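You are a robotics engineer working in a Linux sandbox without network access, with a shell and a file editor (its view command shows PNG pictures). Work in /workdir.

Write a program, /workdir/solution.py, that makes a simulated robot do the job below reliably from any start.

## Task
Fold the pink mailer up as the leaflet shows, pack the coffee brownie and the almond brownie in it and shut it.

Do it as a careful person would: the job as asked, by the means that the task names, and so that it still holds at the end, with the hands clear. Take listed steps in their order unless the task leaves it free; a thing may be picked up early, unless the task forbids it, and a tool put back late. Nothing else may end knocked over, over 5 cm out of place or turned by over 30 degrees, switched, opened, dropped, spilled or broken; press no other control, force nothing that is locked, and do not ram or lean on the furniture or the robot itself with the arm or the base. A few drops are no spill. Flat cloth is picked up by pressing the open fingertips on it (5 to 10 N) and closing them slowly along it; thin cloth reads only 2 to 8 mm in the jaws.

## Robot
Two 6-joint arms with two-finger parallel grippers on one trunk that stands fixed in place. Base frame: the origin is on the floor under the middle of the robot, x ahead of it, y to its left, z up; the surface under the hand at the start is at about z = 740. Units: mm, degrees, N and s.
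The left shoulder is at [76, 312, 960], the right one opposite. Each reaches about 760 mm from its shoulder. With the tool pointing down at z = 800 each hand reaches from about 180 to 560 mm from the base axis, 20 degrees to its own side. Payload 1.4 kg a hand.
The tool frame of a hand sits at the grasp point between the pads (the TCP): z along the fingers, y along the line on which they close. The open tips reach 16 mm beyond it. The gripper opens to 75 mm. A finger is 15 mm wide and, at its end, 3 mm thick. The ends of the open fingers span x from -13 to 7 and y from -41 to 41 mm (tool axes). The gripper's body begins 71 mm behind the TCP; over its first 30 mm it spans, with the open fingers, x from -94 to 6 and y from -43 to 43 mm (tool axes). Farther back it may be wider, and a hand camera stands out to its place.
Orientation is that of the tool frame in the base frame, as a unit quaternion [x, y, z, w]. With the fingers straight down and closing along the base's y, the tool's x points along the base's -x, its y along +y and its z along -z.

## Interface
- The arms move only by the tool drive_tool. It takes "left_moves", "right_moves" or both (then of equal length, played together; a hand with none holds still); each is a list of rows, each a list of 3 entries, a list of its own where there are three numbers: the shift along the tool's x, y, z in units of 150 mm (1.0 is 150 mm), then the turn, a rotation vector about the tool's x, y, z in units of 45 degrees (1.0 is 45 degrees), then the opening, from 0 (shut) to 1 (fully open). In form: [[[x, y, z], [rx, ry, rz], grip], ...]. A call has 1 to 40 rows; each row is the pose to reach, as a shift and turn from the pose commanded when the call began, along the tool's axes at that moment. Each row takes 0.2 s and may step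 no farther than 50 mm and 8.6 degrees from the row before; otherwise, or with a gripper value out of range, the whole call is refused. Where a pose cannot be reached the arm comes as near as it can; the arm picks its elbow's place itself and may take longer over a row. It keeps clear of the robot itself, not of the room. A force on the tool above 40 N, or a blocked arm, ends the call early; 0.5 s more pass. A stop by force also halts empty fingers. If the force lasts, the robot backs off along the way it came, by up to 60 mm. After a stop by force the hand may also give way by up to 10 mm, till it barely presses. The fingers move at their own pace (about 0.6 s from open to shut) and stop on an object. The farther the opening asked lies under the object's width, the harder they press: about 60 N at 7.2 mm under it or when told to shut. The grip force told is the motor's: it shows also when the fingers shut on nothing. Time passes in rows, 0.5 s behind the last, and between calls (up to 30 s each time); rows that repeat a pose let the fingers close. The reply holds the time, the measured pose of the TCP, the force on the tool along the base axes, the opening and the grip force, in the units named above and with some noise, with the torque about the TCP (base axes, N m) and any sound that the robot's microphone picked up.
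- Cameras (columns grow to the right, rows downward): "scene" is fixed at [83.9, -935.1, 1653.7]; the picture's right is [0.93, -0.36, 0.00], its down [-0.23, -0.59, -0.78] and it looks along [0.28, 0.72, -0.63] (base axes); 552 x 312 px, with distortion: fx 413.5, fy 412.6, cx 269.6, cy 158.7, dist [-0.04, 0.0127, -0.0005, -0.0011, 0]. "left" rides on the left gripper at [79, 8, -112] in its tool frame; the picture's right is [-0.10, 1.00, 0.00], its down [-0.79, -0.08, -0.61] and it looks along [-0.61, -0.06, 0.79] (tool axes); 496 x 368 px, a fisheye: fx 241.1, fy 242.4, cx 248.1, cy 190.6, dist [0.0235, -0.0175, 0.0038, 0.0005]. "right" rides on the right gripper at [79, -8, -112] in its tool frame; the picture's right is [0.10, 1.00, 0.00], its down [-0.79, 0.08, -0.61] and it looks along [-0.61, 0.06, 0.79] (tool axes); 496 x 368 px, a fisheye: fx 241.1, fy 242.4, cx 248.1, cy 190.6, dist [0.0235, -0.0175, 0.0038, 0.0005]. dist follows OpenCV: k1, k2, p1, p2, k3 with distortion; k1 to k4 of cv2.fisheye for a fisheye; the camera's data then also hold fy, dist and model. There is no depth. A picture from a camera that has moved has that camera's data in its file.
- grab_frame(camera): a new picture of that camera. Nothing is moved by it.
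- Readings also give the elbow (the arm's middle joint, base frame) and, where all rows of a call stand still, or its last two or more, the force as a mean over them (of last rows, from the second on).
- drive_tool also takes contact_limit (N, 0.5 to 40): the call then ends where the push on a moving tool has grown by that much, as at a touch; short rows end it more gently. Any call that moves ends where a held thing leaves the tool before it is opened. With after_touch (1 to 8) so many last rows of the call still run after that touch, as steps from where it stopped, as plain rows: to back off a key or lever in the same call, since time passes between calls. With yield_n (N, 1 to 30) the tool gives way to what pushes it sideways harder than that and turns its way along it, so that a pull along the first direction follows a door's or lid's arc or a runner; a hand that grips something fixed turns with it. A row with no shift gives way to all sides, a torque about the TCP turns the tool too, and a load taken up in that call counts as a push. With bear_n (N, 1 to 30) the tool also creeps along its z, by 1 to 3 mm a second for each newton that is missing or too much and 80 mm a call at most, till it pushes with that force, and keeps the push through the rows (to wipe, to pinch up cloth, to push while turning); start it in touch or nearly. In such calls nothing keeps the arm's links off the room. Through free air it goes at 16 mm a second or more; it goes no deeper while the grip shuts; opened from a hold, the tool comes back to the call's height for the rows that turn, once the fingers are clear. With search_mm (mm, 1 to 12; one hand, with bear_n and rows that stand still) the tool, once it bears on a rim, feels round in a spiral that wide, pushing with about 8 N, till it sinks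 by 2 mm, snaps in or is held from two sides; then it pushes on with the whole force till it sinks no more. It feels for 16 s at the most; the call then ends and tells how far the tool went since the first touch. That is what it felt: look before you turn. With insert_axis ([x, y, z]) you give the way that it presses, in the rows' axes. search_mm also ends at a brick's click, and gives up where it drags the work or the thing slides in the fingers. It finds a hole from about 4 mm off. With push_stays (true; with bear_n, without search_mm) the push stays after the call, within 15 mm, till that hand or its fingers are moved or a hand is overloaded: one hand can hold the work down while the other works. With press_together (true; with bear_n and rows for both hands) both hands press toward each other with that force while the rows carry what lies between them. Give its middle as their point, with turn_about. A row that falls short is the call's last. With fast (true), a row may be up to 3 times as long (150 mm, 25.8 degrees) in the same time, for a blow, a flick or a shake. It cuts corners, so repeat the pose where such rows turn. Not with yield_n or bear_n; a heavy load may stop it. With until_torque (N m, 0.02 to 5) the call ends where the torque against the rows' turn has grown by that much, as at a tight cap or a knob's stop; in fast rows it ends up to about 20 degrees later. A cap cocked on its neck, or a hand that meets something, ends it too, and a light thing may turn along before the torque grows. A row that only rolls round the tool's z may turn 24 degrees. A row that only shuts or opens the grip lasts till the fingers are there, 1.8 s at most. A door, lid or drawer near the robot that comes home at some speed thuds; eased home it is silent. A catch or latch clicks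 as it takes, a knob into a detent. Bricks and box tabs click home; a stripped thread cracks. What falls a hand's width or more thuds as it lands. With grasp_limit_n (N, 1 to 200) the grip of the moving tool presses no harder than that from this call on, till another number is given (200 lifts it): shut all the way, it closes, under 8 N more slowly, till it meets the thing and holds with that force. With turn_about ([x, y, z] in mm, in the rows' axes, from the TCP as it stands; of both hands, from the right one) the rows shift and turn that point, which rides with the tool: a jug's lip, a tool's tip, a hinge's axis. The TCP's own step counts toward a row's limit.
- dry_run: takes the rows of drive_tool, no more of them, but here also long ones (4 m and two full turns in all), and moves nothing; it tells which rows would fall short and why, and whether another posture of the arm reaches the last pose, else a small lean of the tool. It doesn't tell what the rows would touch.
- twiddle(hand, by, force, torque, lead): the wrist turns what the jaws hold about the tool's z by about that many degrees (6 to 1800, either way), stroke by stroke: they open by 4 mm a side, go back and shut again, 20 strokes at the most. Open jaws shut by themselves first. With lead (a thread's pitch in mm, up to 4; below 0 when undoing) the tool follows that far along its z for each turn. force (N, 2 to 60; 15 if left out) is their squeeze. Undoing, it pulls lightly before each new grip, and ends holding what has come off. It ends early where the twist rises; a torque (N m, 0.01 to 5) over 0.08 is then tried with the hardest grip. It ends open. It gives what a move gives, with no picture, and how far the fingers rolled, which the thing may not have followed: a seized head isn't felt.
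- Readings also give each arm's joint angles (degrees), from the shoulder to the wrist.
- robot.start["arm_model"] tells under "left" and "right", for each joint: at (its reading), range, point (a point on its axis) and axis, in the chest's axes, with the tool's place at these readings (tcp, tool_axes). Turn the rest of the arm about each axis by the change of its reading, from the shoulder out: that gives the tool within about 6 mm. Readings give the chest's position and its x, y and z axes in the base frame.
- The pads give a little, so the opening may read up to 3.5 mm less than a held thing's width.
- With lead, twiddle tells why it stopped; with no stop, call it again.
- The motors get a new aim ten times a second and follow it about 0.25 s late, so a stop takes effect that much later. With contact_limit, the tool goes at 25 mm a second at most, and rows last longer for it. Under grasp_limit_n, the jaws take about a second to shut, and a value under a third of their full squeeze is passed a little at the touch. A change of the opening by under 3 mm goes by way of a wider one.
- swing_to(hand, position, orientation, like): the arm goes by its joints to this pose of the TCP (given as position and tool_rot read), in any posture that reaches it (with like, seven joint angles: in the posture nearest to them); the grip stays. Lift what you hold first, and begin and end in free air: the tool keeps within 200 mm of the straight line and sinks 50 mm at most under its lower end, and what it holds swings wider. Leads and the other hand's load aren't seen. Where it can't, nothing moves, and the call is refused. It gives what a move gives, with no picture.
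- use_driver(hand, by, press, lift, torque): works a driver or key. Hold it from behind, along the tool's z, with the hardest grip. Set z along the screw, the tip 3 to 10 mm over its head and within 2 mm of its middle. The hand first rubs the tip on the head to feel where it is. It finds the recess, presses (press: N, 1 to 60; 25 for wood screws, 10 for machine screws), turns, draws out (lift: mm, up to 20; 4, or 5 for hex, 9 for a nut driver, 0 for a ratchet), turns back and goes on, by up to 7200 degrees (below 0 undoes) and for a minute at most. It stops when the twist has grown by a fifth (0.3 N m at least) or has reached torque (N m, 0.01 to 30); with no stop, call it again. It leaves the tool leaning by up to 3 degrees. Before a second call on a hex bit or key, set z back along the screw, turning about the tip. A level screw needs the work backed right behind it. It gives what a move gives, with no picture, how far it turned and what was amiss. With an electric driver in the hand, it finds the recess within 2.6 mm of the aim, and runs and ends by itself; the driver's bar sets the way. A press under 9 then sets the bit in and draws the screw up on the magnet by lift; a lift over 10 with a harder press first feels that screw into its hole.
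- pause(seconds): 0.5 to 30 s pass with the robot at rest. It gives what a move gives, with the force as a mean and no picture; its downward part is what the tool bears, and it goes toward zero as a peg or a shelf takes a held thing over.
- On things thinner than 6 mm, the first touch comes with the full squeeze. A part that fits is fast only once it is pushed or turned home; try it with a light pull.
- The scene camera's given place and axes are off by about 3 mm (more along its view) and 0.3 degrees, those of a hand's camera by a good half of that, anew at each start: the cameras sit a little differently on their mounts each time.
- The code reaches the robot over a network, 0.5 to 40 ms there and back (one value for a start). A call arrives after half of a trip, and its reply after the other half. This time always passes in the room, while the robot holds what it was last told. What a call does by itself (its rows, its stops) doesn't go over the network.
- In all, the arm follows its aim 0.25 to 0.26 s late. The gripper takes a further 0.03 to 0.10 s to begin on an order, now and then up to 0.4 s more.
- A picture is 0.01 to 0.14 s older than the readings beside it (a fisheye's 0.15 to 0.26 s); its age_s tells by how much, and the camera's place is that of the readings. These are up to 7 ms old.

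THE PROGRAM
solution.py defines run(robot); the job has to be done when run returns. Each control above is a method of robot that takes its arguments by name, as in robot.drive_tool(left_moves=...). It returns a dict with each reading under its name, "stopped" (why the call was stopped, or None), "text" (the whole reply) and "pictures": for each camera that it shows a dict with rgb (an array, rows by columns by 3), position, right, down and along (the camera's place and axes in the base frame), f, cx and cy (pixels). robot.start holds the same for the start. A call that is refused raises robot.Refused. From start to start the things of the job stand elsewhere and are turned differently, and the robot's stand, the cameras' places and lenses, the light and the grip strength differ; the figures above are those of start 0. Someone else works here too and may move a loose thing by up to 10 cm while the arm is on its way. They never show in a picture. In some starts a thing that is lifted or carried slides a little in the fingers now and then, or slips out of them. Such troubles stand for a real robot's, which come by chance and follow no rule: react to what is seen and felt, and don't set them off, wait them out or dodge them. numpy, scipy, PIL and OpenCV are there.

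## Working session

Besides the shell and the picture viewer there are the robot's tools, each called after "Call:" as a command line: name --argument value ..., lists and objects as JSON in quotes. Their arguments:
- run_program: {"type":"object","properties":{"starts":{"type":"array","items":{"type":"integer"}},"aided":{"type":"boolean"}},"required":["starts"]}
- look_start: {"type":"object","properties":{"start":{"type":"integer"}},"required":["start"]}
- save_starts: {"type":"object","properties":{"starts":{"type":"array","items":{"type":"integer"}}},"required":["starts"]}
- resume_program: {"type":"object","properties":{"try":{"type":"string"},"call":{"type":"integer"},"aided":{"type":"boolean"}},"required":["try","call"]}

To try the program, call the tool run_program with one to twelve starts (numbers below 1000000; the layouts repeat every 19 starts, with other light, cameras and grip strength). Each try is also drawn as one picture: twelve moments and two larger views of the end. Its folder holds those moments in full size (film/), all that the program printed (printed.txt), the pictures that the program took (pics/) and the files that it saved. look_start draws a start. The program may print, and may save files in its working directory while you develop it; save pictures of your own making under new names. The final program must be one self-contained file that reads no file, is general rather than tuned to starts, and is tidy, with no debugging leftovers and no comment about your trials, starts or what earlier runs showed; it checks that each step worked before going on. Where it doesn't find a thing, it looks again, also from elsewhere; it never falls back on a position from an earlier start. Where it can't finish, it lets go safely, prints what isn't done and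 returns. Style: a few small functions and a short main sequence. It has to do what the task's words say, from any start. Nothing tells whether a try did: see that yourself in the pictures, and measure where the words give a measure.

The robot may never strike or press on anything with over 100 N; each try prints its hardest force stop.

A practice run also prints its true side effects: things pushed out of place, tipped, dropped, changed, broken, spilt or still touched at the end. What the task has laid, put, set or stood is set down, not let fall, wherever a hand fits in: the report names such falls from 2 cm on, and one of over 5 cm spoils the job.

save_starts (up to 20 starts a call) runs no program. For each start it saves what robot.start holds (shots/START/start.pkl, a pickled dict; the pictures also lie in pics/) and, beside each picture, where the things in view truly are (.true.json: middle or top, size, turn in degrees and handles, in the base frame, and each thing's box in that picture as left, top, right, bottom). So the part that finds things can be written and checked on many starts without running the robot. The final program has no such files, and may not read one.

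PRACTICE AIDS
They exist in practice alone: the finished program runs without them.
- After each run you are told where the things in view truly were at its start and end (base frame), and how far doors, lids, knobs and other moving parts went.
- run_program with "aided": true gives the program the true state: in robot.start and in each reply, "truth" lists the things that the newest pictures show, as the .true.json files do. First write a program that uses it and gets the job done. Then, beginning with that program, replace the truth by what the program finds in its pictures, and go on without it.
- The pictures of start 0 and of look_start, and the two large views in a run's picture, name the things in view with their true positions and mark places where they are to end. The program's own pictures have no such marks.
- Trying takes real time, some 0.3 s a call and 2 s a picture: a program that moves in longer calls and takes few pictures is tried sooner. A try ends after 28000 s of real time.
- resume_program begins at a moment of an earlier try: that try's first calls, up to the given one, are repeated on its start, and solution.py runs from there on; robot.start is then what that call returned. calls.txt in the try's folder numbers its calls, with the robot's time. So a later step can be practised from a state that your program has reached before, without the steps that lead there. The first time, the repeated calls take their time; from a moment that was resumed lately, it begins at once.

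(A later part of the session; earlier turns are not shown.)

```bash
cd /workdir; cat dev/p1_math.py dev/p2_arm.py
```

```text
"""Folds the mailer blank into a box, packs both brownies and shuts the lid. Units: mm, degrees, N."""
import cv2
import numpy as np
from scipy.spatial.transform import Rotation

X, Y, Z = np.eye(3)


class NotDone(Exception):
    """A step of the job could not be finished."""


# ---------------------------------------------------------------- poses

def unit(v):
    v = np.asarray(v, float)
    return v / np.linalg.norm(v)


def sin(degrees):
    return np.sin(np.radians(degrees))


def cos(degrees):
    return np.cos(np.radians(degrees))


def heading(v):
    return np.degrees(np.arctan2(v[1], v[0]))


def wrap(degrees):
    return (degrees + 180) % 360 - 180


def turn(vector):
    """The rotation matrix of a rotation vector."""
    return cv2.Rodrigues(np.radians(np.asarray(vector, float)))[0]


def turn_of(R):
    return Rotation.from_matrix(R).as_rotvec(degrees=True)


def pose(p=(0, 0, 0), R=None):
    T = np.eye(4)
    T[:3, 3] = p
    if R is not None:
        T[:3, :3] = R
    return T


def nudge(x):
    return pose(x[:3], turn(x[3:6]))


def inv(T):
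    return pose(-T[:3, :3].T @ T[:3, 3], T[:3, :3].T)


def apply(T, p):
    return np.asarray(p, float) @ T[:3, :3].T + T[:3, 3]


def hinge(point, vector):
    R = turn(vector)
    return pose(np.asarray(point, float) - R @ np.asarray(point, float), R)


def apart(A, B):
    """The shift and the turn that lead from pose A to pose B."""
    return np.r_[B[:3, 3] - A[:3, 3], turn_of(B[:3, :3] @ A[:3, :3].T)]


def between(A, B, share):
    d = share * apart(A, B)
    return pose(A[:3, 3] + d[:3], turn(d[3:]) @ A[:3, :3])


def facing(along, camera):
    """The tool's orientation with the fingers along one direction and the camera's side towards another."""
    z = unit(along)
    x = unit(np.asarray(camera, float) - z * np.dot(camera, z))
    return np.column_stack([x, np.cross(z, x), z])


def slopes(function, x, step=0.01):
    """A function's value and its derivatives."""
    value = function(x)
    return value, np.array([(function(x + step * e) - value) / step for e in np.eye(len(x))]).T


# ---------------------------------------------------------------- arms

SHOULDER, UPPER, FORE, CRANK, WRIST = 20.0, 264.0, 252.25, 13.772, 73.8
WRIST_IN_TOOL = np.array([-44.0, 0.0, -166.55])
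TIP = np.array([0.0, 0.0, 16.0])
LOW = np.array([-148, -88, 2, -88, 2, -118]) + 3.0
HIGH = np.array([173, 118, 175, 88, 178, 118]) - 3.0
FRICTION = np.array([0.25, 0.95, 0.75, 0.55, 0.55, 0.55])
STIFFNESS = np.array([80, 80, 80, 10, 10, 10]) * 1000 * np.pi / 180
ERROR_SPREAD = np.r_[[2.5] * 6, 15, 15, 5, 0.7, 0.7, 0.7, 1.2, 1.2, 1.2, 0.2, 0.2, 0.2, 0.3, 0.3, 0.3, [0.15] * 6]
HAND = np.array([(-44, 0, -135, 32), (-44, 0, -108, 32), (80, 0, -118, 19), (45, 0, -121, 9), (15, 0, -121, 9)]
                + [(x, y, -83, 17) for x in (-84, -60, -36, -10) for y in (-36, -12, 12, 36)], float)
FINGER = np.array([(1.5, 1, 14.5, 1.8), (-6, 1, 14.5, 1.8), (1, 2, 4, 2.5), (-15, 2, 4, 2.5), (0, 3.5, -9, 4), (-13, 3.5, -9, 4),
                   (-26, 3.5, -9, 4), (-3, 6.5, -24, 7), (-20, 6.5, -24, 7), (-36, 6.5, -24, 7), (-6, 11, -42, 11),
                   (-27, 11, -42, 11), (-48, 11, -42, 11), (-8, 17, -60, 13), (-34, 17, -60, 13), (-60, 15, -58, 13), (-86, 12, -62, 12)])
FLIP = np.diag([-1.0, 1.0, -1.0])
ROBOT = pose([0, 0, 741.5], turn(Z * -90))


def loads(q):
    """The shares of their greatest weight that the three pitch joints bear."""
    hand = 1.7 * sin(q[1] + q[2] + q[3])
    fore = hand + 5.2 * sin(q[1] + q[2] - CRANK)
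    return np.array([(fore + 8.5 * sin(q[1])) / 12, fore / 6, hand / 1.7])


class Arm:
    """One arm: its kinematics, the errors of its readings and what it was last told."""

    def __init__(self, start, name):
        self.name, self.side = name, 1 if name == "right" else -1
        chest = pose(start["chest position"], Rotation.from_matrix(np.array(start["chest axes"]).T).as_matrix())
        self.base = chest @ pose([60, -300 * self.side, 0])
        self.mirror = np.diag([1.0, self.side, 1.0, 1.0])
        self.error = np.zeros(len(ERROR_SPREAD))
        self.sights = []
        self.lead, self.drag, self.push, self.grip = np.zeros(6), np.zeros((2, 6)), np.zeros(3), 1.0
        self.command, self.point = None, TIP
        self.read(start)
        self.q = self.angles.copy()

    def read(self, reply):
        self.reading = pose(reply[self.name + "_position"], Rotation.from_quat(reply[self.name + "_tool_rot"]).as_matrix())
        self.angles = self.inverse(self.reading)
        self.gap = reply[self.name + "_finger_gap"]
        self.force = np.array(reply[self.name + "_contact_force"])

    def rest(self):
        self.command, self.q, self.lead, self.push = self.reading, self.angles, np.zeros(6), np.zeros(3)

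    def forward(self, q):
        pitch, fore = q[1] + q[2] + q[3] - 180, q[1] + q[2] - CRANK
        out = SHOULDER + UPPER * sin(q[1]) + FORE * sin(fore) - WRIST * sin(pitch)
        up = UPPER * cos(q[1]) + FORE * cos(fore) - WRIST * cos(pitch)
        R = turn(Z * q[0]) @ turn(Y * pitch) @ turn(X * (90 - q[4])) @ turn(Z * -q[5]) @ FLIP
        T = pose(np.array([out * cos(q[0]), out * sin(q[0]), up]) - R @ WRIST_IN_TOOL, R)
        return self.base @ self.mirror @ T @ self.mirror

    def inverse(self, T):
        """The joint angles for a pose as it is read; they may lie beyond the limits."""
        T = self.mirror @ inv(self.base) @ T @ self.mirror
        wrist = apply(T, WRIST_IN_TOOL)
        swing = heading(wrist)
        M = turn(Z * -swing) @ T[:3, :3] @ FLIP
        pitch, lean = np.degrees([np.arctan2(M[0, 2], M[2, 2]), np.arcsin(np.clip(-M[1, 2], -1, 1))])
        out = np.hypot(*wrist[:2]) - SHOULDER + WRIST * sin(pitch)
        up = wrist[2] + WRIST * cos(pitch)
        bend = np.degrees(np.arccos(np.clip((out ** 2 + up ** 2 - UPPER ** 2 - FORE ** 2) / (2 * UPPER * FORE), -1, 1)))
        raised = heading([up, out]) - heading([UPPER + FORE * cos(bend), FORE * sin(bend)])
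        elbow = bend + CRANK
        return np.array([swing, raised, elbow, pitch + 180 - raised - elbow, 90 - lean, -heading([M[1, 1], M[1, 0]])])

    def slack(self, q, lead, error):
        return error[:6] + np.r_[0, error[18:21] * loads(q), 0, 0] + error[21:27] * lead

    def truly(self, q, lead=None, error=None):
        """Where the tool really is when the joints read q."""
        error = self.error if error is None else error
        slack = self.slack(q, self.lead if lead is None else lead, error)
        return self.base @ nudge(error[6:12]) @ inv(self.base) @ self.forward(q + slack)

    def joints_for(self, T):
        """The readings at which the tool really is at this pose."""
        q = self.inverse(self.base @ inv(nudge(self.error[6:12])) @ inv(self.base) @ T)
        return q - self.slack(q, self.lead, self.error)

    def room(self, T):
        """By how many degrees the joints stay within their limits at this pose."""
        q = self.joints_for(T)
        return min((q - LOW).min(), (HIGH - q).min(), q[2] - CRANK - 8)

    @property
    def aim(self):
        return self.truly(self.q)

    @property
    def place(self):
        return self.truly(self.angles)

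    def balls(self, q, gap):
        """Spheres (x, y, z, radius) that cover the arm from the shoulder to the fingertips."""
        T = self.truly(q)
        shift = T @ inv(self.forward(q))
        pitch, fore = q[1] + q[2] + q[3], q[1] + q[2] - CRANK
        shoulder = np.array([SHOULDER, 0, 0])
        elbow = shoulder + UPPER * np.array([sin(q[1]), 0, cos(q[1])])
        knuckle = elbow + FORE * np.array([sin(fore), 0, cos(fore)])
        wrist = knuckle + WRIST * np.array([sin(pitch), 0, cos(pitch)])
        crook = elbow + 60 * np.array([-cos(q[1] + q[2]), 0, sin(q[1] + q[2])])
        links = np.vstack([np.linspace(shoulder, elbow, 7), np.linspace(crook, knuckle, 8),
                           wrist + np.outer([0, 45, 75], [-cos(pitch), 0, sin(pitch)])])
        links = apply(shift @ self.base @ self.mirror @ pose(R=turn(Z * q[0])), links)
        fingers = [FINGER[:, :3] * [1, s, 1] + [0, s * gap / 2, 0] for s in (1, -1)]
        return np.c_[np.vstack([links, apply(T, np.vstack([HAND[:, :3], *fingers]))]),
                     np.r_[[38] * 6, 48, 46, [32] * 6, 42, 36, 36, 34, HAND[:, 3], FINGER[:, 3], FINGER[:, 3]]]

    def camera_pose(self, q, lead, mount, error):
        return self.truly(q, lead, error) @ mount @ nudge(error[12:18])

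    def calibrate(self):
        """Fits the errors of the readings to the camera poses that were seen."""
        def misfit(x):
            rows = [weight @ apart(np.eye(4), inv(seen) @ self.camera_pose(q, lead, mount, x))
                    for q, lead, mount, seen, weight in self.sights]
            return np.concatenate(rows + [x / ERROR_SPREAD])

        for _ in range(3):
            value, J = slopes(misfit, self.error)
            self.error = self.error - np.linalg.lstsq(J, value, rcond=None)[0]

    def row(self, q, grip, push, point):
        """The next commanded pose: it leads the joints by their friction and by the force that is asked."""
        self.lead = np.clip(self.lead + (q - self.q) / 0.15, -1, 1)
        self.q, self.grip, self.push, self.point = q, grip, push, point
        told = q + self.lead * FRICTION * np.r_[1, 0.6 + 0.7 * loads(q)[0], 1, 1, 1, 1]
        told = told + (self.drag[0] * (1 - self.lead) + self.drag[1] * (1 + self.lead)) / 2
        if push.any():
            told = told + slopes(lambda a: apply(self.forward(a), point), q)[1].T @ push * 180 / np.pi / STIFFNESS
        return self.forward(np.clip(told, LOW - 2, HIGH + 2))

    def learn(self, moved):
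        """Takes what is left of a free move as friction, and leads each joint towards its aim again."""
        short = self.q - self.angles
        for j in np.flatnonzero((moved * self.lead > 0.1) | (short * self.lead > 0.1)):
            if abs(self.lead[j]) > 0.9:
                way = int(self.lead[j] > 0)
                self.drag[way, j] = np.clip(self.drag[way, j] + 0.8 * short[j], -1, 1)
        self.lead = np.where(abs(short) > 0.2, np.sign(short), self.lead)


def clearance(a, b):
    """The least distance between two sets of spheres."""
    return (np.linalg.norm(a[:, None, :3] - b[None, :, :3], axis=2) - a[:, None, 3] - b[None, :, 3]).min()


def spot(p, lean=(0, 0), camera=-90):
    """A fingertip's pose: its place, how far the hand leans towards x and y, and the heading of the camera's side."""
    along = -np.r_[np.tan(np.radians(lean)), 1]
    return pose(p, facing(along, [cos(camera), sin(camera), 0]))


class Path:
    """The rows of one arm, from where it was last sent.

    They are given as poses of a point of the tool in a frame whose x points to the arm's own side.
    """

    def __init__(self, arm, frame=ROBOT, tip=TIP):
        self.arm, self.rows, self.q, self.grip = arm, [], arm.q, arm.grip
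        self.frame, self.tool = frame @ np.diag([arm.side, 1, 1, 1]), pose(-np.asarray(tip, float)) @ arm.mirror
        self.T, self.push = self.local(arm.aim), arm.push @ self.frame[:3, :3]

    def local(self, T):
        return inv(self.frame) @ T @ inv(self.tool)

    def joints(self, T):
        return self.arm.joints_for(self.frame @ T @ self.tool)

    def add(self, q):
        self.q = np.clip(q, LOW, HIGH)
        self.rows.append((self.q, self.grip, self.frame[:3, :3] @ self.push, inv(self.tool)[:3, 3]))

    def to(self, goal=None, pace=30.0, push=None, rows=1):
        """A straight move, at so many mm a row, while the force at the point changes to the one given."""
        start, first = self.T, self.push
        goal = start if goal is None else goal
        push = first if push is None else np.asarray(push, float)
        d = apart(start, goal)
        n = int(np.ceil(max(rows, np.linalg.norm(d[:3]) / pace, np.linalg.norm(d[3:]) / min(6, pace / 2.5),
                            np.linalg.norm(push - first) / 3) - 1e-6))
        for i in range(1, n + 1):
            self.push = first + (push - first) * i / n
            self.add(self.joints(between(start, goal, i / n)))
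        self.T = goal
        return self

    def by(self, shift, **how):
        return self.to(pose(shift) @ self.T, **how)

    def swing(self, goal):
        """A move by the joints, which never sinks under its lower end."""
        first, last = self.q, np.clip(self.joints(goal), LOW, HIGH)
        trail = [self.arm.truly(first + (last - first) * s) for s in np.linspace(0, 1, 9)]
        steps = np.array([apart(a, b) for a, b in zip(trail, trail[1:])]).reshape(8, 2, 3)
        n = int(8 * (np.linalg.norm(steps, axis=2) / [34, 6]).max()) + 1
        for i in range(1, n + 1):
            T = self.local(self.arm.truly(first + (last - first) * i / n))
            T[2, 3] = max(T[2, 3], min(self.T[2, 3], goal[2, 3]))
            self.add(self.joints(T))
        self.T = goal
        return self

    def jaws(self, gap, rows=0):
        self.grip = float(np.clip(gap / 75, 0, 1))
        return self.wait(rows)

    def wait(self, rows):
        for _ in range(rows):
            self.add(self.q)
        return self


class Hands:
    """Both arms, and the calls that move them."""

    def __init__(self, robot):
        self.robot = robot
        self.left, self.right = Arm(robot.start, "left"), Arm(robot.start, "right")
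        self.both = (self.left, self.right)

    def path(self, arm, tip=TIP):
        return Path(arm, self.box, tip)

    def other(self, arm):
        return self.left if arm is self.right else self.right

    def heed(self, reply):
        self.reply = reply
        for arm in self.both:
            arm.read(reply)

    def anchor(self, arm):
        """Sends an arm to where it is, so that its commanded pose is known again."""
        arm.rest()
        self.heed(self.robot.swing_to(hand=arm.name, position=arm.command[:3, 3].tolist(),
                                      orientation=Rotation.from_matrix(arm.command[:3, :3]).as_quat().tolist()))

    def play(self, *paths, **options):
        """Runs the paths side by side; False where they were cut short."""
        count = max(len(path.rows) for path in paths)
        poses = {}
        for path in paths:
            if path.arm.command is None:
                self.anchor(path.arm)
            poses[path.arm] = [(path.arm.row(*row), row[1]) for row in path.wait(count - len(path.rows)).rows]
        rows, last = [], {arm: arm.command for arm in poses}
        for i in range(count):
            steps = [apart(last[arm], poses[arm][i][0]).reshape(2, 3) for arm in poses]
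            n = int((np.linalg.norm(steps, axis=2) / [47, 7]).max()) + 1
            rows += [{arm: (between(last[arm], poses[arm][i][0], k / n), poses[arm][i][1]) for arm in poses}
                     for k in range(1, n + 1)]
            last = {arm: poses[arm][i][0] for arm in poses}
        while rows:
            moves = {arm.name + "_moves": [] for arm in poses}
            while rows and all(len(m) < 40 and (not m or np.linalg.norm(m[-1][1]) < 2.3) for m in moves.values()):
                last = rows.pop(0)
                for arm, (T, grip) in last.items():
                    D = inv(arm.command) @ T
                    moves[arm.name + "_moves"].append([(D[:3, 3] / 150).tolist(), (turn_of(D[:3, :3]) / 45).tolist(), grip])
            for arm in poses:
                arm.command = last[arm][0]
            self.heed(self.robot.drive_tool(**moves, **options))
            if self.reply["stopped"]:
                for arm in self.both:
                    arm.rest()
                return False
            if "out of reach" in self.reply["text"]:
                for arm in poses:
                    arm.command = None
                raise NotDone("an arm could not follow its path")
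        return True

    def place(self, *paths, within=1.5):
        """Runs free moves and corrects their ends by the readings."""
        for _ in range(4):
            before = [path.arm.angles for path in paths]
            if not self.play(*[path.wait(2) for path in paths]):
                return False
            off = [path.arm for path in paths if np.linalg.norm(apart(path.arm.place, path.arm.aim)[:3]) > within]
            for path, angles in zip(paths, before):
                lead = path.arm.lead
                path.arm.learn(path.arm.angles - angles)
                if path.arm not in off:
                    path.arm.lead = lead
            if not off:
                break
            paths = [Path(arm) for arm in off]
        return True

    def look(self, name):
        return Camera(self.robot.grab_frame(camera=name)["pictures"][name])
```

```bash
cd /workdir; cat dev/p3_cam.py dev/p4_model.py dev/p5_see.py dev/p6_moves.py dev/p7_fold.py
```

```text
# ---------------------------------------------------------------- cameras

class Camera:
    """A picture with its lens and its pose (x right, y down, z along the view)."""

    def __init__(self, picture):
        self.rgb = np.ascontiguousarray(picture["rgb"])
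        self.focal = np.array([picture["f"], picture.get("fy", picture["f"])], float)
        self.centre = np.array([picture["cx"], picture["cy"]], float)
        self.dist = np.array(picture.get("dist", np.zeros(5)), float)
        self.fisheye = picture.get("model") == "fisheye"
        axes = np.column_stack([picture["right"], picture["down"], picture["along"]])
        self.pose = pose(picture["position"], Rotation.from_matrix(axes).as_matrix())

    def pixels(self, p):
        """Pixels of points given in the camera's own frame; -1000 where they lie behind it."""
        k, r = self.dist, np.hypot(p[..., 0], p[..., 1]) + 1e-9
        theta = np.arctan2(r, p[..., 2])
        if self.fisheye:
            t2 = theta ** 2
            xy = p[..., :2] * (theta * (1 + t2 * (k[0] + t2 * (k[1] + t2 * (k[2] + t2 * k[3])))) / r)[..., None]
        else:
            z = np.maximum(p[..., 2], 1e-3)
            x, y = p[..., 0] / z, p[..., 1] / z
            r2 = np.minimum(x * x + y * y, 4)
            g = 1 + r2 * (k[0] + r2 * (k[1] + r2 * k[4]))
            xy = np.stack([x * g + 2 * k[2] * x * y + k[3] * (r2 + 2 * x * x),
                           y * g + 2 * k[3] * x * y + k[2] * (r2 + 2 * y * y)], -1)
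        return np.where((theta < (1.4 if self.fisheye else 1.0))[..., None], xy * self.focal + self.centre, -1000.0)

    def project(self, points):
        return self.pixels(apply(inv(self.pose), points))

    def sample(self, image, px):
        shape = px.shape[:-1]
        flat = px.reshape(-1, 2).astype(np.float32)
        pad = -len(flat) % 1000
        flat = np.vstack([flat, np.zeros((pad, 2), np.float32)]).reshape(-1, 1000, 2)
        out = cv2.remap(image, flat, None, cv2.INTER_LINEAR)
        return out.reshape((-1,) + image.shape[2:])[:int(np.prod(shape))].reshape(shape + image.shape[2:])


# ---------------------------------------------------------------- the mailer
# Its frame: x to the right, y towards the lid, z up, from the middle of the floor's card.

TABLE, CARD = 740.0, 3.0
SIDE, END, HEIGHT = 98.3, 61.5, 63.0
EAR, RIM, INNER, LID, WING = 94.8, 161.5, 168.1, 244.2, 87.0


def mirrored(half):
    return half + [(-x, y) for x, y in half[::-1]]


def panels():
    """Each panel's parent, a point and the axis of its crease, and its outline in the flat blank."""
    notch = [(0, -114.8), (7.1, -117.5), (10.5, -124.5)]
    parts = {"floor": (None, None, None, mirrored([(SIDE, -END), (SIDE, END)])),
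             "front": ("floor", (0, -END), -X, mirrored(notch + [(EAR, -124.5), (EAR, -END)])),
             "back": ("floor", (0, END), X, mirrored([(EAR, END), (EAR, END + HEIGHT)])),
             "lid": ("back", (0, END + HEIGHT), X, mirrored([(WING, END + HEIGHT), (WING, LID)])),
             "tuck": ("lid", (0, LID), X, mirrored([(82.8, LID), (82.8, 284), (77, 295), (67, 301)]))}
    ear = [(EAR, 64), (153.2, 64), (153.2, 107.5), (128, 121.2), (EAR, 123.5)]
    wing = [(WING, 126), (107.5, 132.8), (126.3, 152), (141.7, 176.5), (141.7, 220), (WING, 238)]
    inner = [(INNER, 59.3), (230.4, 56.8), (230.4, 44), (233.2, 43), (233.2, 22), (230.4, 21)]
    for s in (1, -1):
        def part(parent, x, outline, flip=1):
            return parent, (s * x, 0), -s * Y, [(s * u, flip * v) for u, v in outline][::s * flip]

        parts["front ear", s] = part("front", EAR, ear, -1)
        parts["back ear", s] = part("back", EAR, ear)
        parts["wing", s] = part("lid", WING, wing)
        parts["outer", s] = part("floor", SIDE, [(SIDE, -END), (RIM, -END), (RIM, END), (SIDE, END)])
        parts["rim", s] = part(("outer", s), RIM, [(RIM, -59.6), (INNER, -59.3), (INNER, 59.3), (RIM, 59.6)])
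        parts["inner", s] = part(("rim", s), INNER, [(u, -v) for u, v in inner] + inner[::-1])
    return parts


PANELS = panels()


def folded(name, angles):
    """Takes points of a panel from the flat blank to where these angles put them."""
    parent, point, axis, _ = PANELS[name]
    if parent is None:
        return np.eye(4)
    return folded(parent, angles) @ hinge((*point, 0), axis * angles.get(name, 0))


def on_card(points):
    """Which points of the plane lie on the flat blank."""
    outlines = [np.float32(outline) for *_, outline in PANELS.values()]
    return np.array([any(cv2.pointPolygonTest(o, (float(x), float(y)), False) >= 0 for o in outlines) for x, y in points])


def cut_edges(name, step=3.0):
    """Points along a panel's free edges, and the outward directions there."""
    corners = np.array(PANELS[name][3], float)
    points, outward = [], []
    for a, b in zip(corners, np.roll(corners, -1, 0)):
        n = int(np.linalg.norm(b - a) / step)
        points += [a + (b - a) * (i + 0.5) / n for i in range(n)]
        outward += [unit([b[1] - a[1], a[0] - b[0]]) for _ in range(n)]
    points, outward = np.array(points), np.array(outward)
    free = ~(on_card(points + 1.0 * outward) | on_card(points + 5.0 * outward))
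    return np.c_[points, np.full(len(points), CARD / 2)][free], np.c_[outward, np.zeros(len(points))][free]


EDGES = {name: cut_edges(name) for name in PANELS}
OUTLINE, OUTWARD = (np.vstack(column) for column in zip(*EDGES.values()))


# ---------------------------------------------------------------- seeing

def pinkness(rgb):
    logs = np.log(cv2.GaussianBlur(rgb.astype(np.float32), (0, 0), 0.7) + 12)
    return logs[..., 0] + logs[..., 2] - 2 * logs[..., 1]


def find_edges(camera, points, outward, reach):
    """Where the pink ends, near these points of the camera's frame: pixels, normals and which were found."""
    px = camera.pixels(points)
    normal = camera.pixels(points + outward) - px
    normal /= np.linalg.norm(normal, axis=1)[:, None] + 1e-9
    d = np.arange(-reach - 3, reach + 3.01, 0.5)
    line = px[:, None] + d[None, :, None] * normal[:, None]
    pink, light = camera.sample(pinkness(camera.rgb), line), camera.sample(camera.rgb.max(2), line)
    fall = (pink[:, 4:-8] - pink[:, 8:-4]) * (np.minimum(light[:, :-12], light[:, 12:]) > 80)
    k, i = fall[:, 1:-1].argmax(1) + 1, np.arange(len(px))
    a, b, c = fall[i, k - 1], fall[i, k], fall[i, k + 1]
    shift = d[6:-6][k] + 0.25 * np.clip((a - c) / (a - 2 * b + c - 1e-9), -2, 2)
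    return px + shift[:, None] * normal, normal, b > 0.15


def fit_blank(camera, seen, reaches=(25, 15, 8, 4, 3)):
    """The flat blank's pose in the camera's frame, how firmly the edges fix it, and how many agree."""
    along = np.cross(Z, OUTWARD)
    for reach in reaches:
        points = apply(seen, OUTLINE)
        tangent = camera.pixels(points + along @ seen[:3, :3].T) - camera.pixels(points)
        target, _, found = find_edges(camera, points, OUTWARD @ seen[:3, :3].T, reach)
        normal = (tangent[:, ::-1] * [1, -1] / (np.linalg.norm(tangent, axis=1)[:, None] + 1e-9))[found]
        for _ in range(5):
            miss, J = slopes(lambda x: ((camera.pixels(apply(nudge(x) @ seen, OUTLINE[found])) - target[found]) * normal).sum(1), np.zeros(6))
            weight = 1 / (1 + (miss / (0.3 + reach / 8)) ** 2)
            firm = (J.T * weight) @ J + np.diag([1, 1, 1, 10, 10, 10]) * (0.3 if reach > 10 else 1e-3)
            seen = nudge(-np.linalg.solve(firm, (J.T * weight) @ miss)) @ seen
    return seen, firm, int((abs(miss) < 0.8).sum())


def sight(hands, arm, box):
    """Takes the flat blank, as this arm's camera sees it, for the arm's calibration."""
    camera = hands.look(arm.name)
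    mount = inv(arm.reading) @ camera.pose
    guess = arm.camera_pose(arm.angles, arm.lead, mount, arm.error)
    seen, firm, agree = fit_blank(camera, inv(guess) @ box)
    if agree < 110:
        return False
    spread = 8 * np.linalg.inv(firm) + np.diag([0.4, 0.4, 0.4, 0.1, 0.1, 0.1]) ** 2
    arm.sights.append((arm.angles, arm.lead, mount, box @ inv(seen), np.linalg.cholesky(np.linalg.inv(spread)).T))
    arm.calibrate()
    return True


# ---------------------------------------------------------------- moves

CORNER = np.array([4.0, 0.0, 16.0])


def hold(hands, arm, p, lean=(0, 0), camera=-90, tip=TIP, force=18, gap=0):
    """Presses the card down with the shut fingertips; the push stays."""
    down = spot((*p, 1.5), lean, camera)
    hands.place(hands.path(arm, tip).jaws(gap).swing(pose(Z * 80) @ down).to(pose(Z * 5) @ down))
    return hands.play(hands.path(arm, tip).to(down, pace=1.2).to(push=-Z * force).wait(1))


def lift_off(hands, arm, up=90):
    return hands.path(arm, arm.point * [1, arm.side, 1]).to(push=[0, 0, 0]).by(Z * up)


class Span:
    """A pinch that lifts a flat flap: one fingertip stands in its crease, the other takes its edge, and the hand rolls."""

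    def __init__(self, hands, arm, crease, inward, camera, width, lean=0):
        self.hands, self.arm, self.inward, self.width = hands, arm, inward, width
        self.start = spot((*crease, 0), lean * np.array([cos(camera), sin(camera)]), camera)
        self.x = 4 if lean else -2

    def path(self, gap):
        return self.hands.path(self.arm, [self.x, np.sign(self.start[:3, 1] @ self.inward) * gap / 2, 16])

    def at(self, roll, inside, up):
        return pose(self.start[:3, 3] + self.inward * inside + Z * up, turn(np.cross(Z, self.inward) * roll) @ self.start[:3, :3])

    def lift(self, top):
        hands, width, inside = self.hands, self.width, (72 - self.width) / 2 - 1.5
        hands.place(self.path(72).jaws(72).swing(self.at(-2, inside, 76)).to(self.at(-2, inside, 6)))
        hands.play(self.path(72).to(self.at(-2, inside, 1), pace=1.2).to(push=-Z * 9).wait(1))
        hands.play(self.path(72).jaws(width + 1, 3).to(push=-Z * 18).jaws(width - 6, 4), grasp_limit_n=20)
        report(hands, 'squeezed')
        hands.play(self.path(width).to(self.at(top, -1.5, 1), pace=6).wait(1))
        report(hands, f'roll {top}', self.arm.name)

    def drop(self, roll, gap=72):
        hands = self.hands
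        hands.play(self.path(self.width).to(self.at(roll, -1.5, 1), pace=6).wait(1))
        hands.play(self.path(gap).jaws(gap, 3))
        path = self.path(gap).to(push=[0, 0, 0])
        hands.play(path.by(-path.T[:3, 2] * 45, pace=12))
        report(hands, 'opened', self.arm.name)
# ---------------------------------------------------------------- folding

def spring(angle, rest, stiffness):
    """The torque that a crease takes at this angle when it last came to rest at that one."""
    return stiffness * np.clip(angle - rest, 0, 0.44 * angle + 6)


def swivel(p, lean, yaw=0, pitch=0):
    """A fingertip's pose with the camera towards the robot and the hand leaning outwards."""
    return pose(p, turn(Z * yaw) @ turn(Y * lean) @ turn(X * pitch) @ spot(p)[:3, :3])


def loosen_side(hands, arm):
    span = Span(hands, arm, (INNER, -5), -X, -90, 62, 15)
    span.lift(45)
    span.drop(22)


def loosen_back(hands, arm):
    span = Span(hands, arm, (118, 63), -Y, 0, 58)
    span.lift(58)
    span.drop(22, 64)


def push_back(hands, arm, keys, holder):
    """Sweeps the back wall up from the side; the keys are its angle and the fingertip's radius, x and lean."""
    def add(path, key, rest):
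        angle, r, u, lean = key
        push = (Z * cos(angle) - Y * sin(angle)) * (spring(angle, rest, 4.4) + 30 * cos(angle)) / max(r, 55)
        return path.to(at(*key), push=push, pace=8)

    def at(angle, r, u, lean):
        return swivel([u, END + r * cos(angle), r * sin(angle)], lean, -5)

    entry = pose(X * 70) @ at(*keys[0])
    hands.place(hands.path(arm, CORNER).jaws(0).swing(pose(Z * 70) @ entry).to(entry))
    hold(hands, hands.other(arm), *holder)
    path, rest = hands.path(arm, CORNER).to(at(*keys[0]), pace=12), 0.56 * keys[-1][0] - 3
    for key in keys:
        add(path, key, max(26, keys[0][0]))
    hands.play(path.wait(3))
    report(hands, 'back top', 'scene')
    path = hands.path(arm, CORNER)
    for key in keys[-2::-1]:
        add(path, key, rest)
        if key[0] < rest - 10:
            break
    hands.play(path.to(push=[0, 0, 0]).by(X * 90, pace=15).by(Z * 70))
    hands.play(lift_off(hands, hands.other(arm), 60))
    report(hands, 'back free', 'scene')


def start_back(hands, arm):
    keys = [(4, 80, 100, 60), (8, 75, 90, 62), (20, 68, 86, 70), (32, 60, 82, 75), (45, 54, 80, 76), (60, 50, 78, 76), (75, 50, 76, 76), (88, 50, 74, 76)]
    push_back(hands, arm, keys, ((15, -28), (25, -3), 0, CORNER, 18, 52))


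def finish_back(hands, arm):
    keys = [(32, 60, 86, 75), (45, 54, 80, 76), (60, 50, 78, 76), (80, 50, 74, 76), (100, 52, 70, 74), (120, 54, 55, 58), (144, 54, 45, 45)]
    push_back(hands, arm, keys, ((-5, -50), (15, -30), 0, CORNER))


def drag(hands, goal, points):
    """Slides the mailer to this pose under two fingertips."""
    def path(arm, share, p):
        step = inv(hands.box) @ between(hands.box, goal, share)
        return spot(apply(step, [*p, 1.5]) * [arm.side, 1, 1], (12, 0))

    both = list(zip(hands.both, points))
    hands.place(*[hands.path(arm).jaws(0).swing(pose(Z * 80) @ path(arm, 0, p)).to(pose(Z * 5) @ path(arm, 0, p)) for arm, p in both], within=3)
    hands.play(*[hands.path(arm).to(path(arm, 0, p), pace=1.2).to(push=-Z * 7).wait(1) for arm, p in both])
    paths = [hands.path(arm) for arm in hands.both]
    n = int(max(np.linalg.norm(path(arm, 1, p) - path(arm, 0, p)) for arm, p in both) / 8) + 2
    for way, (arm, p) in zip(paths, both):
        for i in range(1, n + 1):
            T = path(arm, i / n, p)
            step = (T - way.T)[:3, 3]
            way.to(T, push=2.4 * step / (np.linalg.norm(step) + 0.5) - Z * 7)
    hands.play(*[way.wait(2) for way in paths])
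    report(hands, 'dragged', 'scene')
    hands.play(*[lift_off(hands, arm, 80) for arm in hands.both])


def loosen_front(hands, arm):
    span = Span(hands, arm, (60, -END), Y, 0, 60, 22)
    span.lift(41)
    span.drop(22)


def push_front(hands, arm):
    def at(angle, r, tilt):
        return spot([64, -END - r * cos(angle), r * sin(angle)], (np.interp(angle, [30, 110], [12, 32]), -tilt), 0)

    def add(path, key, rest):
        angle, r, _ = key
        path.to(at(*key), push=(Z * cos(angle) + Y * sin(angle)) * spring(angle, rest, 4.2) / (60 if angle < 70 else r + 4), pace=7)

    keys = [(4, 57, 22), (16, 51, 24), (30, 48, 26), (50, 46, 25), (70, 46, 18), (90, 46, 8), (115, 48, 5), (144, 50, 5)]
    tip, entry = [4, -20, 16], at(4, 75, 16)
    hands.place(hands.path(arm, tip).jaws(40).swing(pose(Z * 60) @ entry).to(entry))
    hold(hands, hands.other(arm), (42, 18), (32, -5), 0, CORNER, 18, 30)
    path = hands.path(arm, tip)
    for key in keys:
        add(path, key, 13)
        if STEP: hands.play(path.wait(1)); report(hands, f'front {key}', 'scene'); path = hands.path(arm, tip)
    hands.play(path.wait(3))
    report(hands, 'front top', 'scene')
    path = hands.path(arm, tip)
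    for key in keys[-2:3:-1]:
        add(path, key, 77)
    hands.play(path.by(-Y * 8).by(Z * 80))
    hands.play(lift_off(hands, hands.other(arm), 80))
    report(hands, 'front free', 'scene')


def fold_ear(hands, arm, end):
    """Bends the ear of the front (-1) or back (1) wall well past square."""
    wall = "front" if end < 0 else "back"

    def add(path, angle, rest):
        panel = folded((wall + " ear", 1), {wall: 77, (wall + " ear", 1): angle})
        yaw = np.interp(angle, [0, 60, 160], [-35, -5, 0]) if end < 0 else np.interp(angle, [30, 90, 160], [-3, -40, -68])
        return path.to(swivel(apply(panel, [EAR + 46, end * (END + 18), -5]), 42, yaw), push=panel[:3, 2] * spring(angle, rest, 1.44) / 46, pace=10)

    first = add(hands.path(arm), -18, 0).T
    hands.place(hands.path(arm).jaws(0).swing(pose([40, 0, 80]) @ first).to(first), within=3)
    path = hands.path(arm)
    for angle in range(0, 161, 20):
        add(path, angle, 0)
        if STEP and angle % 40 == 0: hands.play(path.wait(1)); report(hands, f'ear {angle}', 'scene'); path = hands.path(arm)
    hands.play(path.wait(2))
    report(hands, wall + ' ear top', 'scene')
    path = hands.path(arm)
    for angle in range(140, 59, -20):
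        add(path, angle, 82)
    hands.play(path.by([40, 0, 80]))
    report(hands, wall + ' ear free', 'scene')


def fold_ears(hands, arm):
    hold(hands, hands.other(arm), (140, -12), (15, 0), 0, CORNER, 18, 55)
    fold_ear(hands, arm, 1)
    fold_ear(hands, arm, -1)
    hands.play(lift_off(hands, hands.other(arm), 90))
```

```bash
cd /workdir; cat dev/harness.py dev/mk.py dev/dry.py dev/geo.py dev/e13.py dev/e1.py dev/util.py dev/mont.py dev/last.sh; ls runs
```

```text
# ---- development harness
import pickle, time, base64, sys, os, traceback
np.set_printoptions(precision=1, suppress=True, linewidth=200)
LOGF = None
def log(*a):
    global LOGF
    if LOGF is None: LOGF = open('log.txt', 'w')
    print(*a, file=LOGF, flush=True)
class Spy:
    def __init__(s, robot, n=0):
        s.robot, s.start, s.Refused, s.n, s.truth, s.shots, s.hands, s.t = robot, robot.start, robot.Refused, n, {}, [], None, 0
        s.note(robot.start)
    def note(s, r):
        s.fresh = {t['name'].replace('pink mailer ', ''): t for t in r.get('truth') or []}
        s.truth.update(s.fresh); s.t = r.get('t', s.t)
    def __getattr__(s, name):
        def call(**k):
            r = getattr(s.robot, name)(**k); s.n += 1; s.note(r)
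            if r.get('stopped'): log(f'  #{s.n} STOPPED', r['stopped'][:110])
            extra = [l for l in r['text'].split('\n') if not l.startswith(('left_', 'right_', 'chest', 't:', 'left joints', 'right joints', 'taken', 'stops so far', 'stopped in'))]
            if extra and name != 'dry_run': log(f'  #{s.n} t={s.t}', extra)
            if name == 'grab_frame':
                p = r['pictures'][k['camera']]; cam = Camera(p); arm = getattr(s.hands, k['camera'], None)
                T = cam.pose if arm is None else arm.camera_pose(arm.angles, arm.lead, inv(arm.reading) @ cam.pose, arm.error)
                s.shots.append(dict(n=s.n, cam=k['camera'], pic=p, pose=T, truth=dict(s.fresh), tools={a.name: (a.place, a.gap) for a in s.hands.both}, box=getattr(s.hands,'box',None)))
            return r
        return call
    def dump(s): pickle.dump(s.shots, open('shots.pkl', 'wb'))
SHORT = {'front wall': 'F', 'back wall': 'B', 'lid': 'Lid', 'tuck flap': 'Tk'}
def angles(spy):
    f = lambda n: SHORT.get(n) or ''.join(w[0] for w in n.split()).replace('l', 'L', 1).replace('r', 'R', 1) if n[0] in 'lr' else SHORT.get(n, n)
    m = spy.fresh.get('pink mailer')
    return ' '.join(f"{f(n)}={t['now']:.0f}" for n, t in sorted(spy.fresh.items()) if 'now' in t and abs(t['now']) > 0.6) + (f" box{m['centre']} {m['yaw']} tilt {m['tilt']}" if m else '')
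def felt(a):
    J = slopes(lambda q: apply(a.forward(q), a.point), a.q)[1]; C = J @ np.diag(180 / np.pi / STIFFNESS) @ J.T
    return a.push + np.linalg.solve(C, apply(a.aim, a.point) - apply(a.place, a.point))
def report(hands, tag, cam=None):
    spy = hands.robot
    if cam: hands.look(cam)
    B = inv(hands.box)
    log(f'#{spy.n} {tag}:', angles(spy) if cam else '', *[f'| {a.name[0]} tip{apply(B @ a.place, a.point)} off{B[:3, :3] @ (apply(a.place, a.point) - apply(a.aim, a.point))} F{B[:3, :3] @ felt(a)} g{a.gap:.1f}/{getattr(hands, "reply", {}).get(a.name + "_grasp_force", 0):.0f}N' for a in hands.both if a.place[2, 3] < 915])
def checkpoint(hands, tag):
    spy = hands.robot
    state = {k: v for k, v in vars(hands).items() if k not in ('robot', 'left', 'right', 'both', 'reply')}
    pickle.dump(dict(n=spy.n, state=state, arms=[vars(a) for a in hands.both]), open(f'ck_{tag}.pkl', 'wb')); log(f'== checkpoint {tag} call {spy.n} t={spy.t}')
RESUME = None
def begin(robot):
    ck = pickle.loads(base64.b64decode(RESUME)) if RESUME else None
    spy = Spy(robot, ck['n'] if ck else 0)
    if not ck:
        hands = Hands(spy)
    else:
        hands = Hands.__new__(Hands); hands.robot = spy; vars(hands).update(ck['state'])
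        hands.both = hands.left, hands.right = Arm.__new__(Arm), Arm.__new__(Arm)
        for a, v in zip(hands.both, ck['arms']): a.point = TIP; vars(a).update(v)
    spy.hands = hands
    return hands
def true_box(spy):
    T = spy.truth; m = T['pink mailer']; P = []; Q = []
    for n, p in {'left front ear': (-122.3, -91.8), 'right front ear': (122.3, -91.8), 'left back ear': (-122.3, 91.8), 'right back ear': (122.3, 91.8), 'left inner wall': (-199.2, 0), 'right inner wall': (199.2, 0), 'lid': (0, 184.6), 'front wall': (0, -92.9), 'back wall': (0, 93), 'pink mailer': (0, 0), 'left outer wall': (-130, 0), 'right outer wall': (130, 0)}.items():
        if n in T: P.append(complex(*p)); Q.append(complex(*T[n]['centre'][:2]))
    P, Q = np.array(P), np.array(Q); r = ((Q - Q.mean()) * np.conj(P - P.mean())).sum(); r /= abs(r); c = Q.mean() - r * P.mean()
    return pose([c.real, c.imag, 741.5], turn(Z * np.degrees(np.angle(r))))
def locate(hands, guess=None):
    if globals().get('DRY'):
        if guess is not None: hands.box = guess
        return
    hands.look('scene'); T = hands.robot.fresh
    if 'pink mailer' not in T: log('  not in view'); return
    Q, A = [], []
    for n, p, a in [('front wall', -1j * END, -1), ('back wall', 1j * END, 1), ('right outer wall', SIDE, -1j), ('left outer wall', -SIDE, 1j)]:
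        if n in T: Q.append((complex(*T[n]['pivot'][:2]), p)); A.append(complex(*T[n]['axis'][:2]) / a)
    Q.append((complex(*T['pink mailer']['centre'][:2]), 0)); A.append(np.exp(1j * np.radians(T['pink mailer']['yaw'])))
    r = np.mean(A); r /= abs(r); c = np.mean([q - r * p for q, p in Q])
    hands.box = pose([c.real, c.imag, 741.5], turn(Z * np.degrees(np.angle(r)))); log(f'  located {c.real:.1f} {c.imag:.1f} {np.degrees(np.angle(r)):.1f}', angles(hands.robot))
def run(robot):
    t0 = time.time(); hands = begin(robot)
    try: experiment(hands)
    except Exception: log(traceback.format_exc()); print(traceback.format_exc()[-600:])
    hands.robot.dump(); log('wall', round(time.time() - t0), 'sim', hands.robot.t)
#!/usr/bin/env python3
"""mk.py experiment [run checkpoint]: builds solution.py for a development run"""
import sys,glob,base64,pickle
src=''.join(open(f).read() for f in sorted(glob.glob('/workdir/dev/p[0-9]*_*.py')))+open('/workdir/dev/harness.py').read()+open(f'/workdir/dev/{sys.argv[1]}.py').read()
if len(sys.argv)>2:
    f=glob.glob(f'/workdir/runs/{sys.argv[2]}*/ck_{sys.argv[3]}.pkl')[0]; b=open(f,'rb').read()
    src=src.replace('RESUME = None','RESUME = %r'%base64.b64encode(b).decode()); print('resume',f.split('/')[-2],'call',pickle.loads(b)['n'])
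compile(src,'solution.py','exec'); open('/workdir/solution.py','w').write(src)
#!/usr/bin/env python3
"""Runs the built solution.py on an ideal arm (no physics, no pictures); reports limits and clearances per call."""
import sys,os; sys.path.insert(0,'/workdir/dev')
from util import *
def make(G,st):
    class Fake:
        start=st
        class Refused(Exception): pass
    H=G['Hands']
    def play(self,*paths,**o):
        n=max(len(p.rows) for p in paths); worst=dict(arms=999,told=999,table=999,trunk=999,limit=99); at={}
        for p in paths: p.wait(n-len(p.rows))
        for i in range(n):
            for p in paths:
                p.arm.told=p.arm.inverse(p.arm.row(*p.rows[i])); p.arm.angles=p.arm.q; p.arm.gap=p.arm.grip*75; p.arm.reading=p.arm.forward(p.arm.q)
            B=[a.balls(a.q,a.grip*75) for a in self.both]; A=np.vstack([b[7:] for b in B])
            v=dict(arms=G['clearance'](*B),told=G['clearance'](*[a.balls(getattr(a,'told',a.q),a.grip*75) for a in self.both]),table=(A[:,2]-A[:,3]-740)[A[:,3]>3].min(),
                   trunk=(np.linalg.norm(np.maximum(0,abs(A[:,:3]-[10,0,820])-[150,445,35]),axis=1)-A[:,3]).min(),
                   limit=min(min((p.arm.q-G['LOW']).min(),(G['HIGH']-p.arm.q).min(),p.arm.q[2]-21) for p in paths))
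            for k in v:
                if v[k]<worst[k]:
                    worst[k]=v[k]; at[k]=i
                    if k=='told':
                        a,b=[a.balls(getattr(a,'told',a.q),a.grip*75) for a in self.both]; D=np.linalg.norm(a[:,None,:3]-b[None,:,:3],axis=2)-a[:,None,3]-b[None,:,3]
                        nm=lambda j:'upper' if j<7 else 'fore' if j<15 else 'wrist' if j<18 else 'motor' if j<20 else 'cam' if j<23 else 'body' if j<39 else 'finger'
                        at[k]=(i,'/'.join(map(nm,np.unravel_index(D.argmin(),D.shape))))
        self.robot.t+=n*.2+.5
        bad={k:(round(float(worst[k])),at[k]) for k,l in dict(arms=15,told=12,table=2,trunk=15,limit=.01).items() if worst[k]<l}
        if bad:
            f=sys._getframe(1)
            while f.f_code.co_name in('place','play','<lambda>'): f=f.f_back
            print('  !',f.f_code.co_name,SRC[f.f_lineno-1].strip()[:70],bad,'of',n,*[p.arm.q.round() for p in paths if 'limit' in bad])
        if G.get('SNAP'): G['SNAP'](self)
        return True
    H.play=play; H.place=lambda self,*p,**k: play(self,*p); H.look=lambda self,n: None
    G['log']=lambda *a: None; G['report']=lambda *a,**k: None; G['checkpoint']=lambda *a: None; G['sight']=lambda *a: True
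    Fake.pause=lambda s,**k: dict(text='')
    return Fake()
SRC=open('/workdir/solution.py').read().split('\n')
if __name__=='__main__':
    G={}; exec(compile('\n'.join(SRC),'solution.py','exec'),G); s=int(sys.argv[1]); st=start(s); st['truth']=list(truth(s).values())
    G['DRY']=True; hands=G['begin'](make(G,st)); G['experiment'](hands); print('dry ok, time',round(hands.robot.t))
"""design helpers: hand surface points against the card's panels"""
import sys,pickle; sys.path.insert(0,'/workdir/dev')
from util import *
G=load('p1_math','p2_arm','p3_cam','p4_model'); globals().update(G)
def thick(z): return np.interp(-z,[-16,0,20,40,60],[3,5,11.5,21,32])
def hand_points(gap):
    P=[];N=[]
    for z in np.arange(16,-61,-4.):
        lo=np.interp(-z,[-16,38,53],[-8,-60,-100])
        for x in np.linspace(4,lo,max(3,int((4-lo)/6))):
            for s in(1,-1):
                for y in(0,thick(z)): P.append((x,s*(gap/2+y),z)); N.append('finger')
    for x in np.linspace(-94,6,15):
        for y in np.linspace(-43,43,13):
            for z in(-71,-81,-91,-101):
                P.append((x,y,z)); N.append('body')
    for a in range(0,360,30):
        for z in range(-100,-200,-15): P.append((-44+30*cos(a),30*sin(a),z)); N.append('motor')
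    for x in(64,80,96):
        for y in(-18,0,18):
            for z in(-102,-118,-134): P.append((x,y,z)); N.append('cam')
    for x in range(4,64,8): P.append((x,0,-121)); N.append('cam')
    return np.array(P,float),np.array(N)
def panel_dist(name,angles,P):
    q=apply(inv(folded(name,angles)),P); o=np.array(PANELS[name][3],float); a=o; b=np.roll(o,-1,0); e=b-a
    d=q[:,None,:2]-a; t=np.clip((d*e).sum(2)/((e*e).sum(1)+1e-9),0,1); dd=np.linalg.norm(d-t[...,None]*e,axis=2).min(1)
    cross=((a[:,1]>q[:,None,1])!=(b[:,1]>q[:,None,1]))&(q[:,None,0]<a[:,0]+(q[:,None,1]-a[:,1])*e[:,0]/(e[:,1]+1e-12))
    return np.hypot(np.where(cross.sum(1)%2,0,dd),q[:,2])-1.5
def near(T,gap,angles,skip=(),limit=10):
    """T in the box frame"""
    P,N=hand_points(gap); P=apply(T,P); out={}
    for n in PANELS:
        if n in skip: continue
        d=panel_dist(n,angles,P)
        if d.min()<limit: out[n if isinstance(n,str) else n[0]+('R' if n[1]>0 else 'L')]=f'{N[d.argmin()]}{d.min():.0f}'
    m=(N!='finger')|(hand_points(gap)[0][:,2]<-5)
    if P[m,2].min()<limit: out['table']=f'{N[m][P[m,2].argmin()]}{P[m,2].min()+1.5:.0f}'
    return out
ST=start(17); L,R=Arm(ST,'left'),Arm(ST,'right')
def box_at(x,y,yaw): return pose([x,y,741.5],turn(Z*(yaw-90)))
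def tool(p,along,camera,tip=TIP):
    Rm=facing(along,camera); return pose(np.asarray(p,float)-Rm@np.asarray(tip,float),Rm)
def trunk(arm,T,gap=0):
    A=arm.balls(arm.joints_for(T),gap)[7:]; return (np.linalg.norm(np.maximum(0,abs(A[:,:3]-[10,0,820])-[150,445,35]),axis=1)-A[:,3]).min()
def aimed(lean,yaw,cam=-Y):
    """hand's top leans towards +u by lean, then the whole hand is yawed about z"""
    Rm=turn(Z*yaw); return Rm@np.array([-sin(lean),0,-cos(lean)]),Rm@np.asarray(cam,float)
def mir(T): return np.diag([-1.,1,1,1])@T@np.diag([1.,-1,1,1])
def lean(u,v): return unit([-np.tan(np.radians(u)),-np.tan(np.radians(v)),-1])
def both(box,TL,TR,gl=0,gr=0): return clearance(L.balls(L.joints_for(box@TL),gl),R.balls(R.joints_for(box@TR),gr))
def key(T,tip=TIP): return T@pose(-np.asarray(tip,float))
CORNER=np.array([4.,0,16])
DRY = globals().get('DRY'); STEP = True
def park(hands, arm): return Path(arm).swing(spot([400, 300, 190]))
def experiment(hands):
    L, R = hands.both
    loosen_side(hands, L); locate(hands)
    hands.play(hands.path(L).by(Z * 60).swing(spot([260, -20, 140])))
    loosen_side(hands, R); locate(hands)
    loosen_back(hands, R); locate(hands)
    hands.play(hands.path(R).by(Z * 40))
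    start_back(hands, R); locate(hands)
    checkpoint(hands, 'start')
    goal = pose([410, 0, 0]) @ ROBOT
    drag(hands, goal, [(-130, -10), (130, -10)]); locate(hands, goal)
    checkpoint(hands, 'drag')
    finish_back(hands, R); locate(hands)
    checkpoint(hands, 'back')
    hands.play(hands.path(L).swing(spot([200, -20, 140])))
    loosen_front(hands, R); locate(hands)
    checkpoint(hands, 'front0')
    push_front(hands, R); locate(hands)
    checkpoint(hands, 'front')
    fold_ears(hands, R); locate(hands)
    checkpoint(hands, 'earsR')
    fold_ears(hands, L); locate(hands)
    checkpoint(hands, 'ears')
def at(hands, p, along=-Z, camera=-Y):
    """tool pose with the fingertips at p in the box frame"""
    R = facing(along, camera); return hands.box @ pose(np.asarray(p, float) - R @ TIP, R)
def park(arm): return pose([250, -430 * arm.side, 930], facing(-Z, -X))
def experiment(hands):
    L, R = hands.both; hands.box = true_box(hands.robot)
    hands.place(Path(L).jaws(0).swing(park(L)), Path(R).jaws(0).swing(park(R)), within=9)
    for arm in hands.both:
        s = arm.side
        for p, along, cam in [((s*60,0,150),(0,0,-1),(0,-1,0)), ((s*150,20,110),(-s*.5,0,-1),(s,-.5,0)), ((s*40,-60,110),(0,.6,-1),(0,-1,0)), ((-s*30,60,100),(-s*.3,.2,-1),(-s*.3,-1,0)),((s*90,110,110),(-s*.1,.1,-1),(s,.2,0)), ((s*120,-30,100),(s*.2,-.1,-1),(s*.5,-1,0))]:
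            T = at(hands, p, along, cam)
            if arm.room(T) < 0: log('skip', p, arm.joints_for(T)); continue
            n = hands.robot.n; hands.place(Path(arm).swing(T).wait(2)); before = arm.place; short = arm.q - arm.angles
            ok = sight(hands, arm, hands.box); log(arm.name, ok, 'calls', hands.robot.n - n - 1, 'short', short, 'change', apart(before, arm.place))
        log(arm.error); log(arm.drag)
        hands.place(Path(arm).swing(park(arm)), within=9)
    checkpoint(hands, 'cal')
    # side views of the right gripper
    hands.place(Path(R).swing(at(hands, (30, 0, 60), -Z, (0, -1, 0))), Path(L).swing(at(hands, (-130, 0, 60), (1, 0, -.8), (0, 0, 1))) if L.room(at(hands, (-130, 0, 60), (1, 0, -.8), (0, 0, 1))) > 0 else Path(L).swing(at(hands, (-130, 0, 60), -Z, (-1, 0, 0))))
    report(hands, 'side', 'left')
    hands.place(Path(R).swing(at(hands, (30, 0, 60), -Z, (1, 0, 0)))); report(hands, 'side', 'left')
    hands.place(Path(R).swing(at(hands, (30, 0, 60), -Z, (0, -1, 0))), Path(L).swing(park(L)))
    # stiffness
    hands.place(Path(R).to(at(hands, (30, 0, 8))))
    for F in [(0,0,0), (0,0,-5), (0,0,-10), (0,0,-15), (0,0,-20), (0,0,-15), (0,0,-10), (0,0,-5), (0,0,0)]:
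        hands.play(Path(R).to(at(hands, (30, 0, 1.5)), push=F, pace=4).wait(3)); report(hands, f'press {F}')
        log('     ', R.inverse(R.command) - R.angles, hands.reply['right_moment'])
    hands.place(Path(R).by(Z * 80))
import sys,json,pickle,glob,os
sys.path.insert(0,'/workdir/dev')
import numpy as np, cv2
np.set_printoptions(precision=1,suppress=True,linewidth=200)
def load(*names):
    g={}
    exec('\n'.join(open(f'/workdir/dev/{n}.py').read() for n in names),g)
    return g
def picture(path):
    d=json.load(open(path[:-4]+'.json')); d['rgb']=cv2.imread(path)[:,:,::-1].copy(); return d
def truth(s):
    T={}
    for c in ['scene','right','left']:
        for t in json.load(open(f'/workdir/shots/{s}/pics/000_{c}.true.json'))['things']: T[t['name']]=t
    return T
def start(s): return pickle.load(open(f'/workdir/shots/{s}/start.pkl','rb'))
from mont import mont
#!/usr/bin/env python3
"""mont.py out scale cols files..."""
import sys,cv2,numpy as np,os
def mont(files,scale=1,cols=2,out='/workdir/v/m.png',crop=None):
    ims=[]
    for f in files:
        im=cv2.imread(f) if isinstance(f,str) else f
        if crop: im=im[crop[1]:crop[3],crop[0]:crop[2]]
        im=cv2.resize(im,None,fx=scale,fy=scale,interpolation=cv2.INTER_CUBIC if scale>1 else cv2.INTER_AREA)
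        if isinstance(f,str): cv2.putText(im,os.path.basename(f)[:-4],(3,14),0,0.5,(0,255,255),1)
        ims.append(im)
    h=max(i.shape[0] for i in ims); w=max(i.shape[1] for i in ims)
    rows=(len(ims)+cols-1)//cols
    M=np.zeros((rows*h,cols*w,3),np.uint8)
    for k,i in enumerate(ims): M[k//cols*h:k//cols*h+i.shape[0],k%cols*w:k%cols*w+i.shape[1]]=i
    cv2.imwrite(out,M)
if __name__=='__main__':
    mont(sys.argv[3:],float(sys.argv[1]),int(sys.argv[2]))
#!/bin/bash
ls -d /workdir/runs/* | sort | tail -1
002_start17
003_start17
003_start4
003_start6
004_start17
004_start4
005_start17
006_start17
007_start17
008_start17
009_start17
010_start17
011_start17
012_start17
013_start17
014_start17
015_start17
016_start17
017_start17
018_start17
019_start17
020_start17
```

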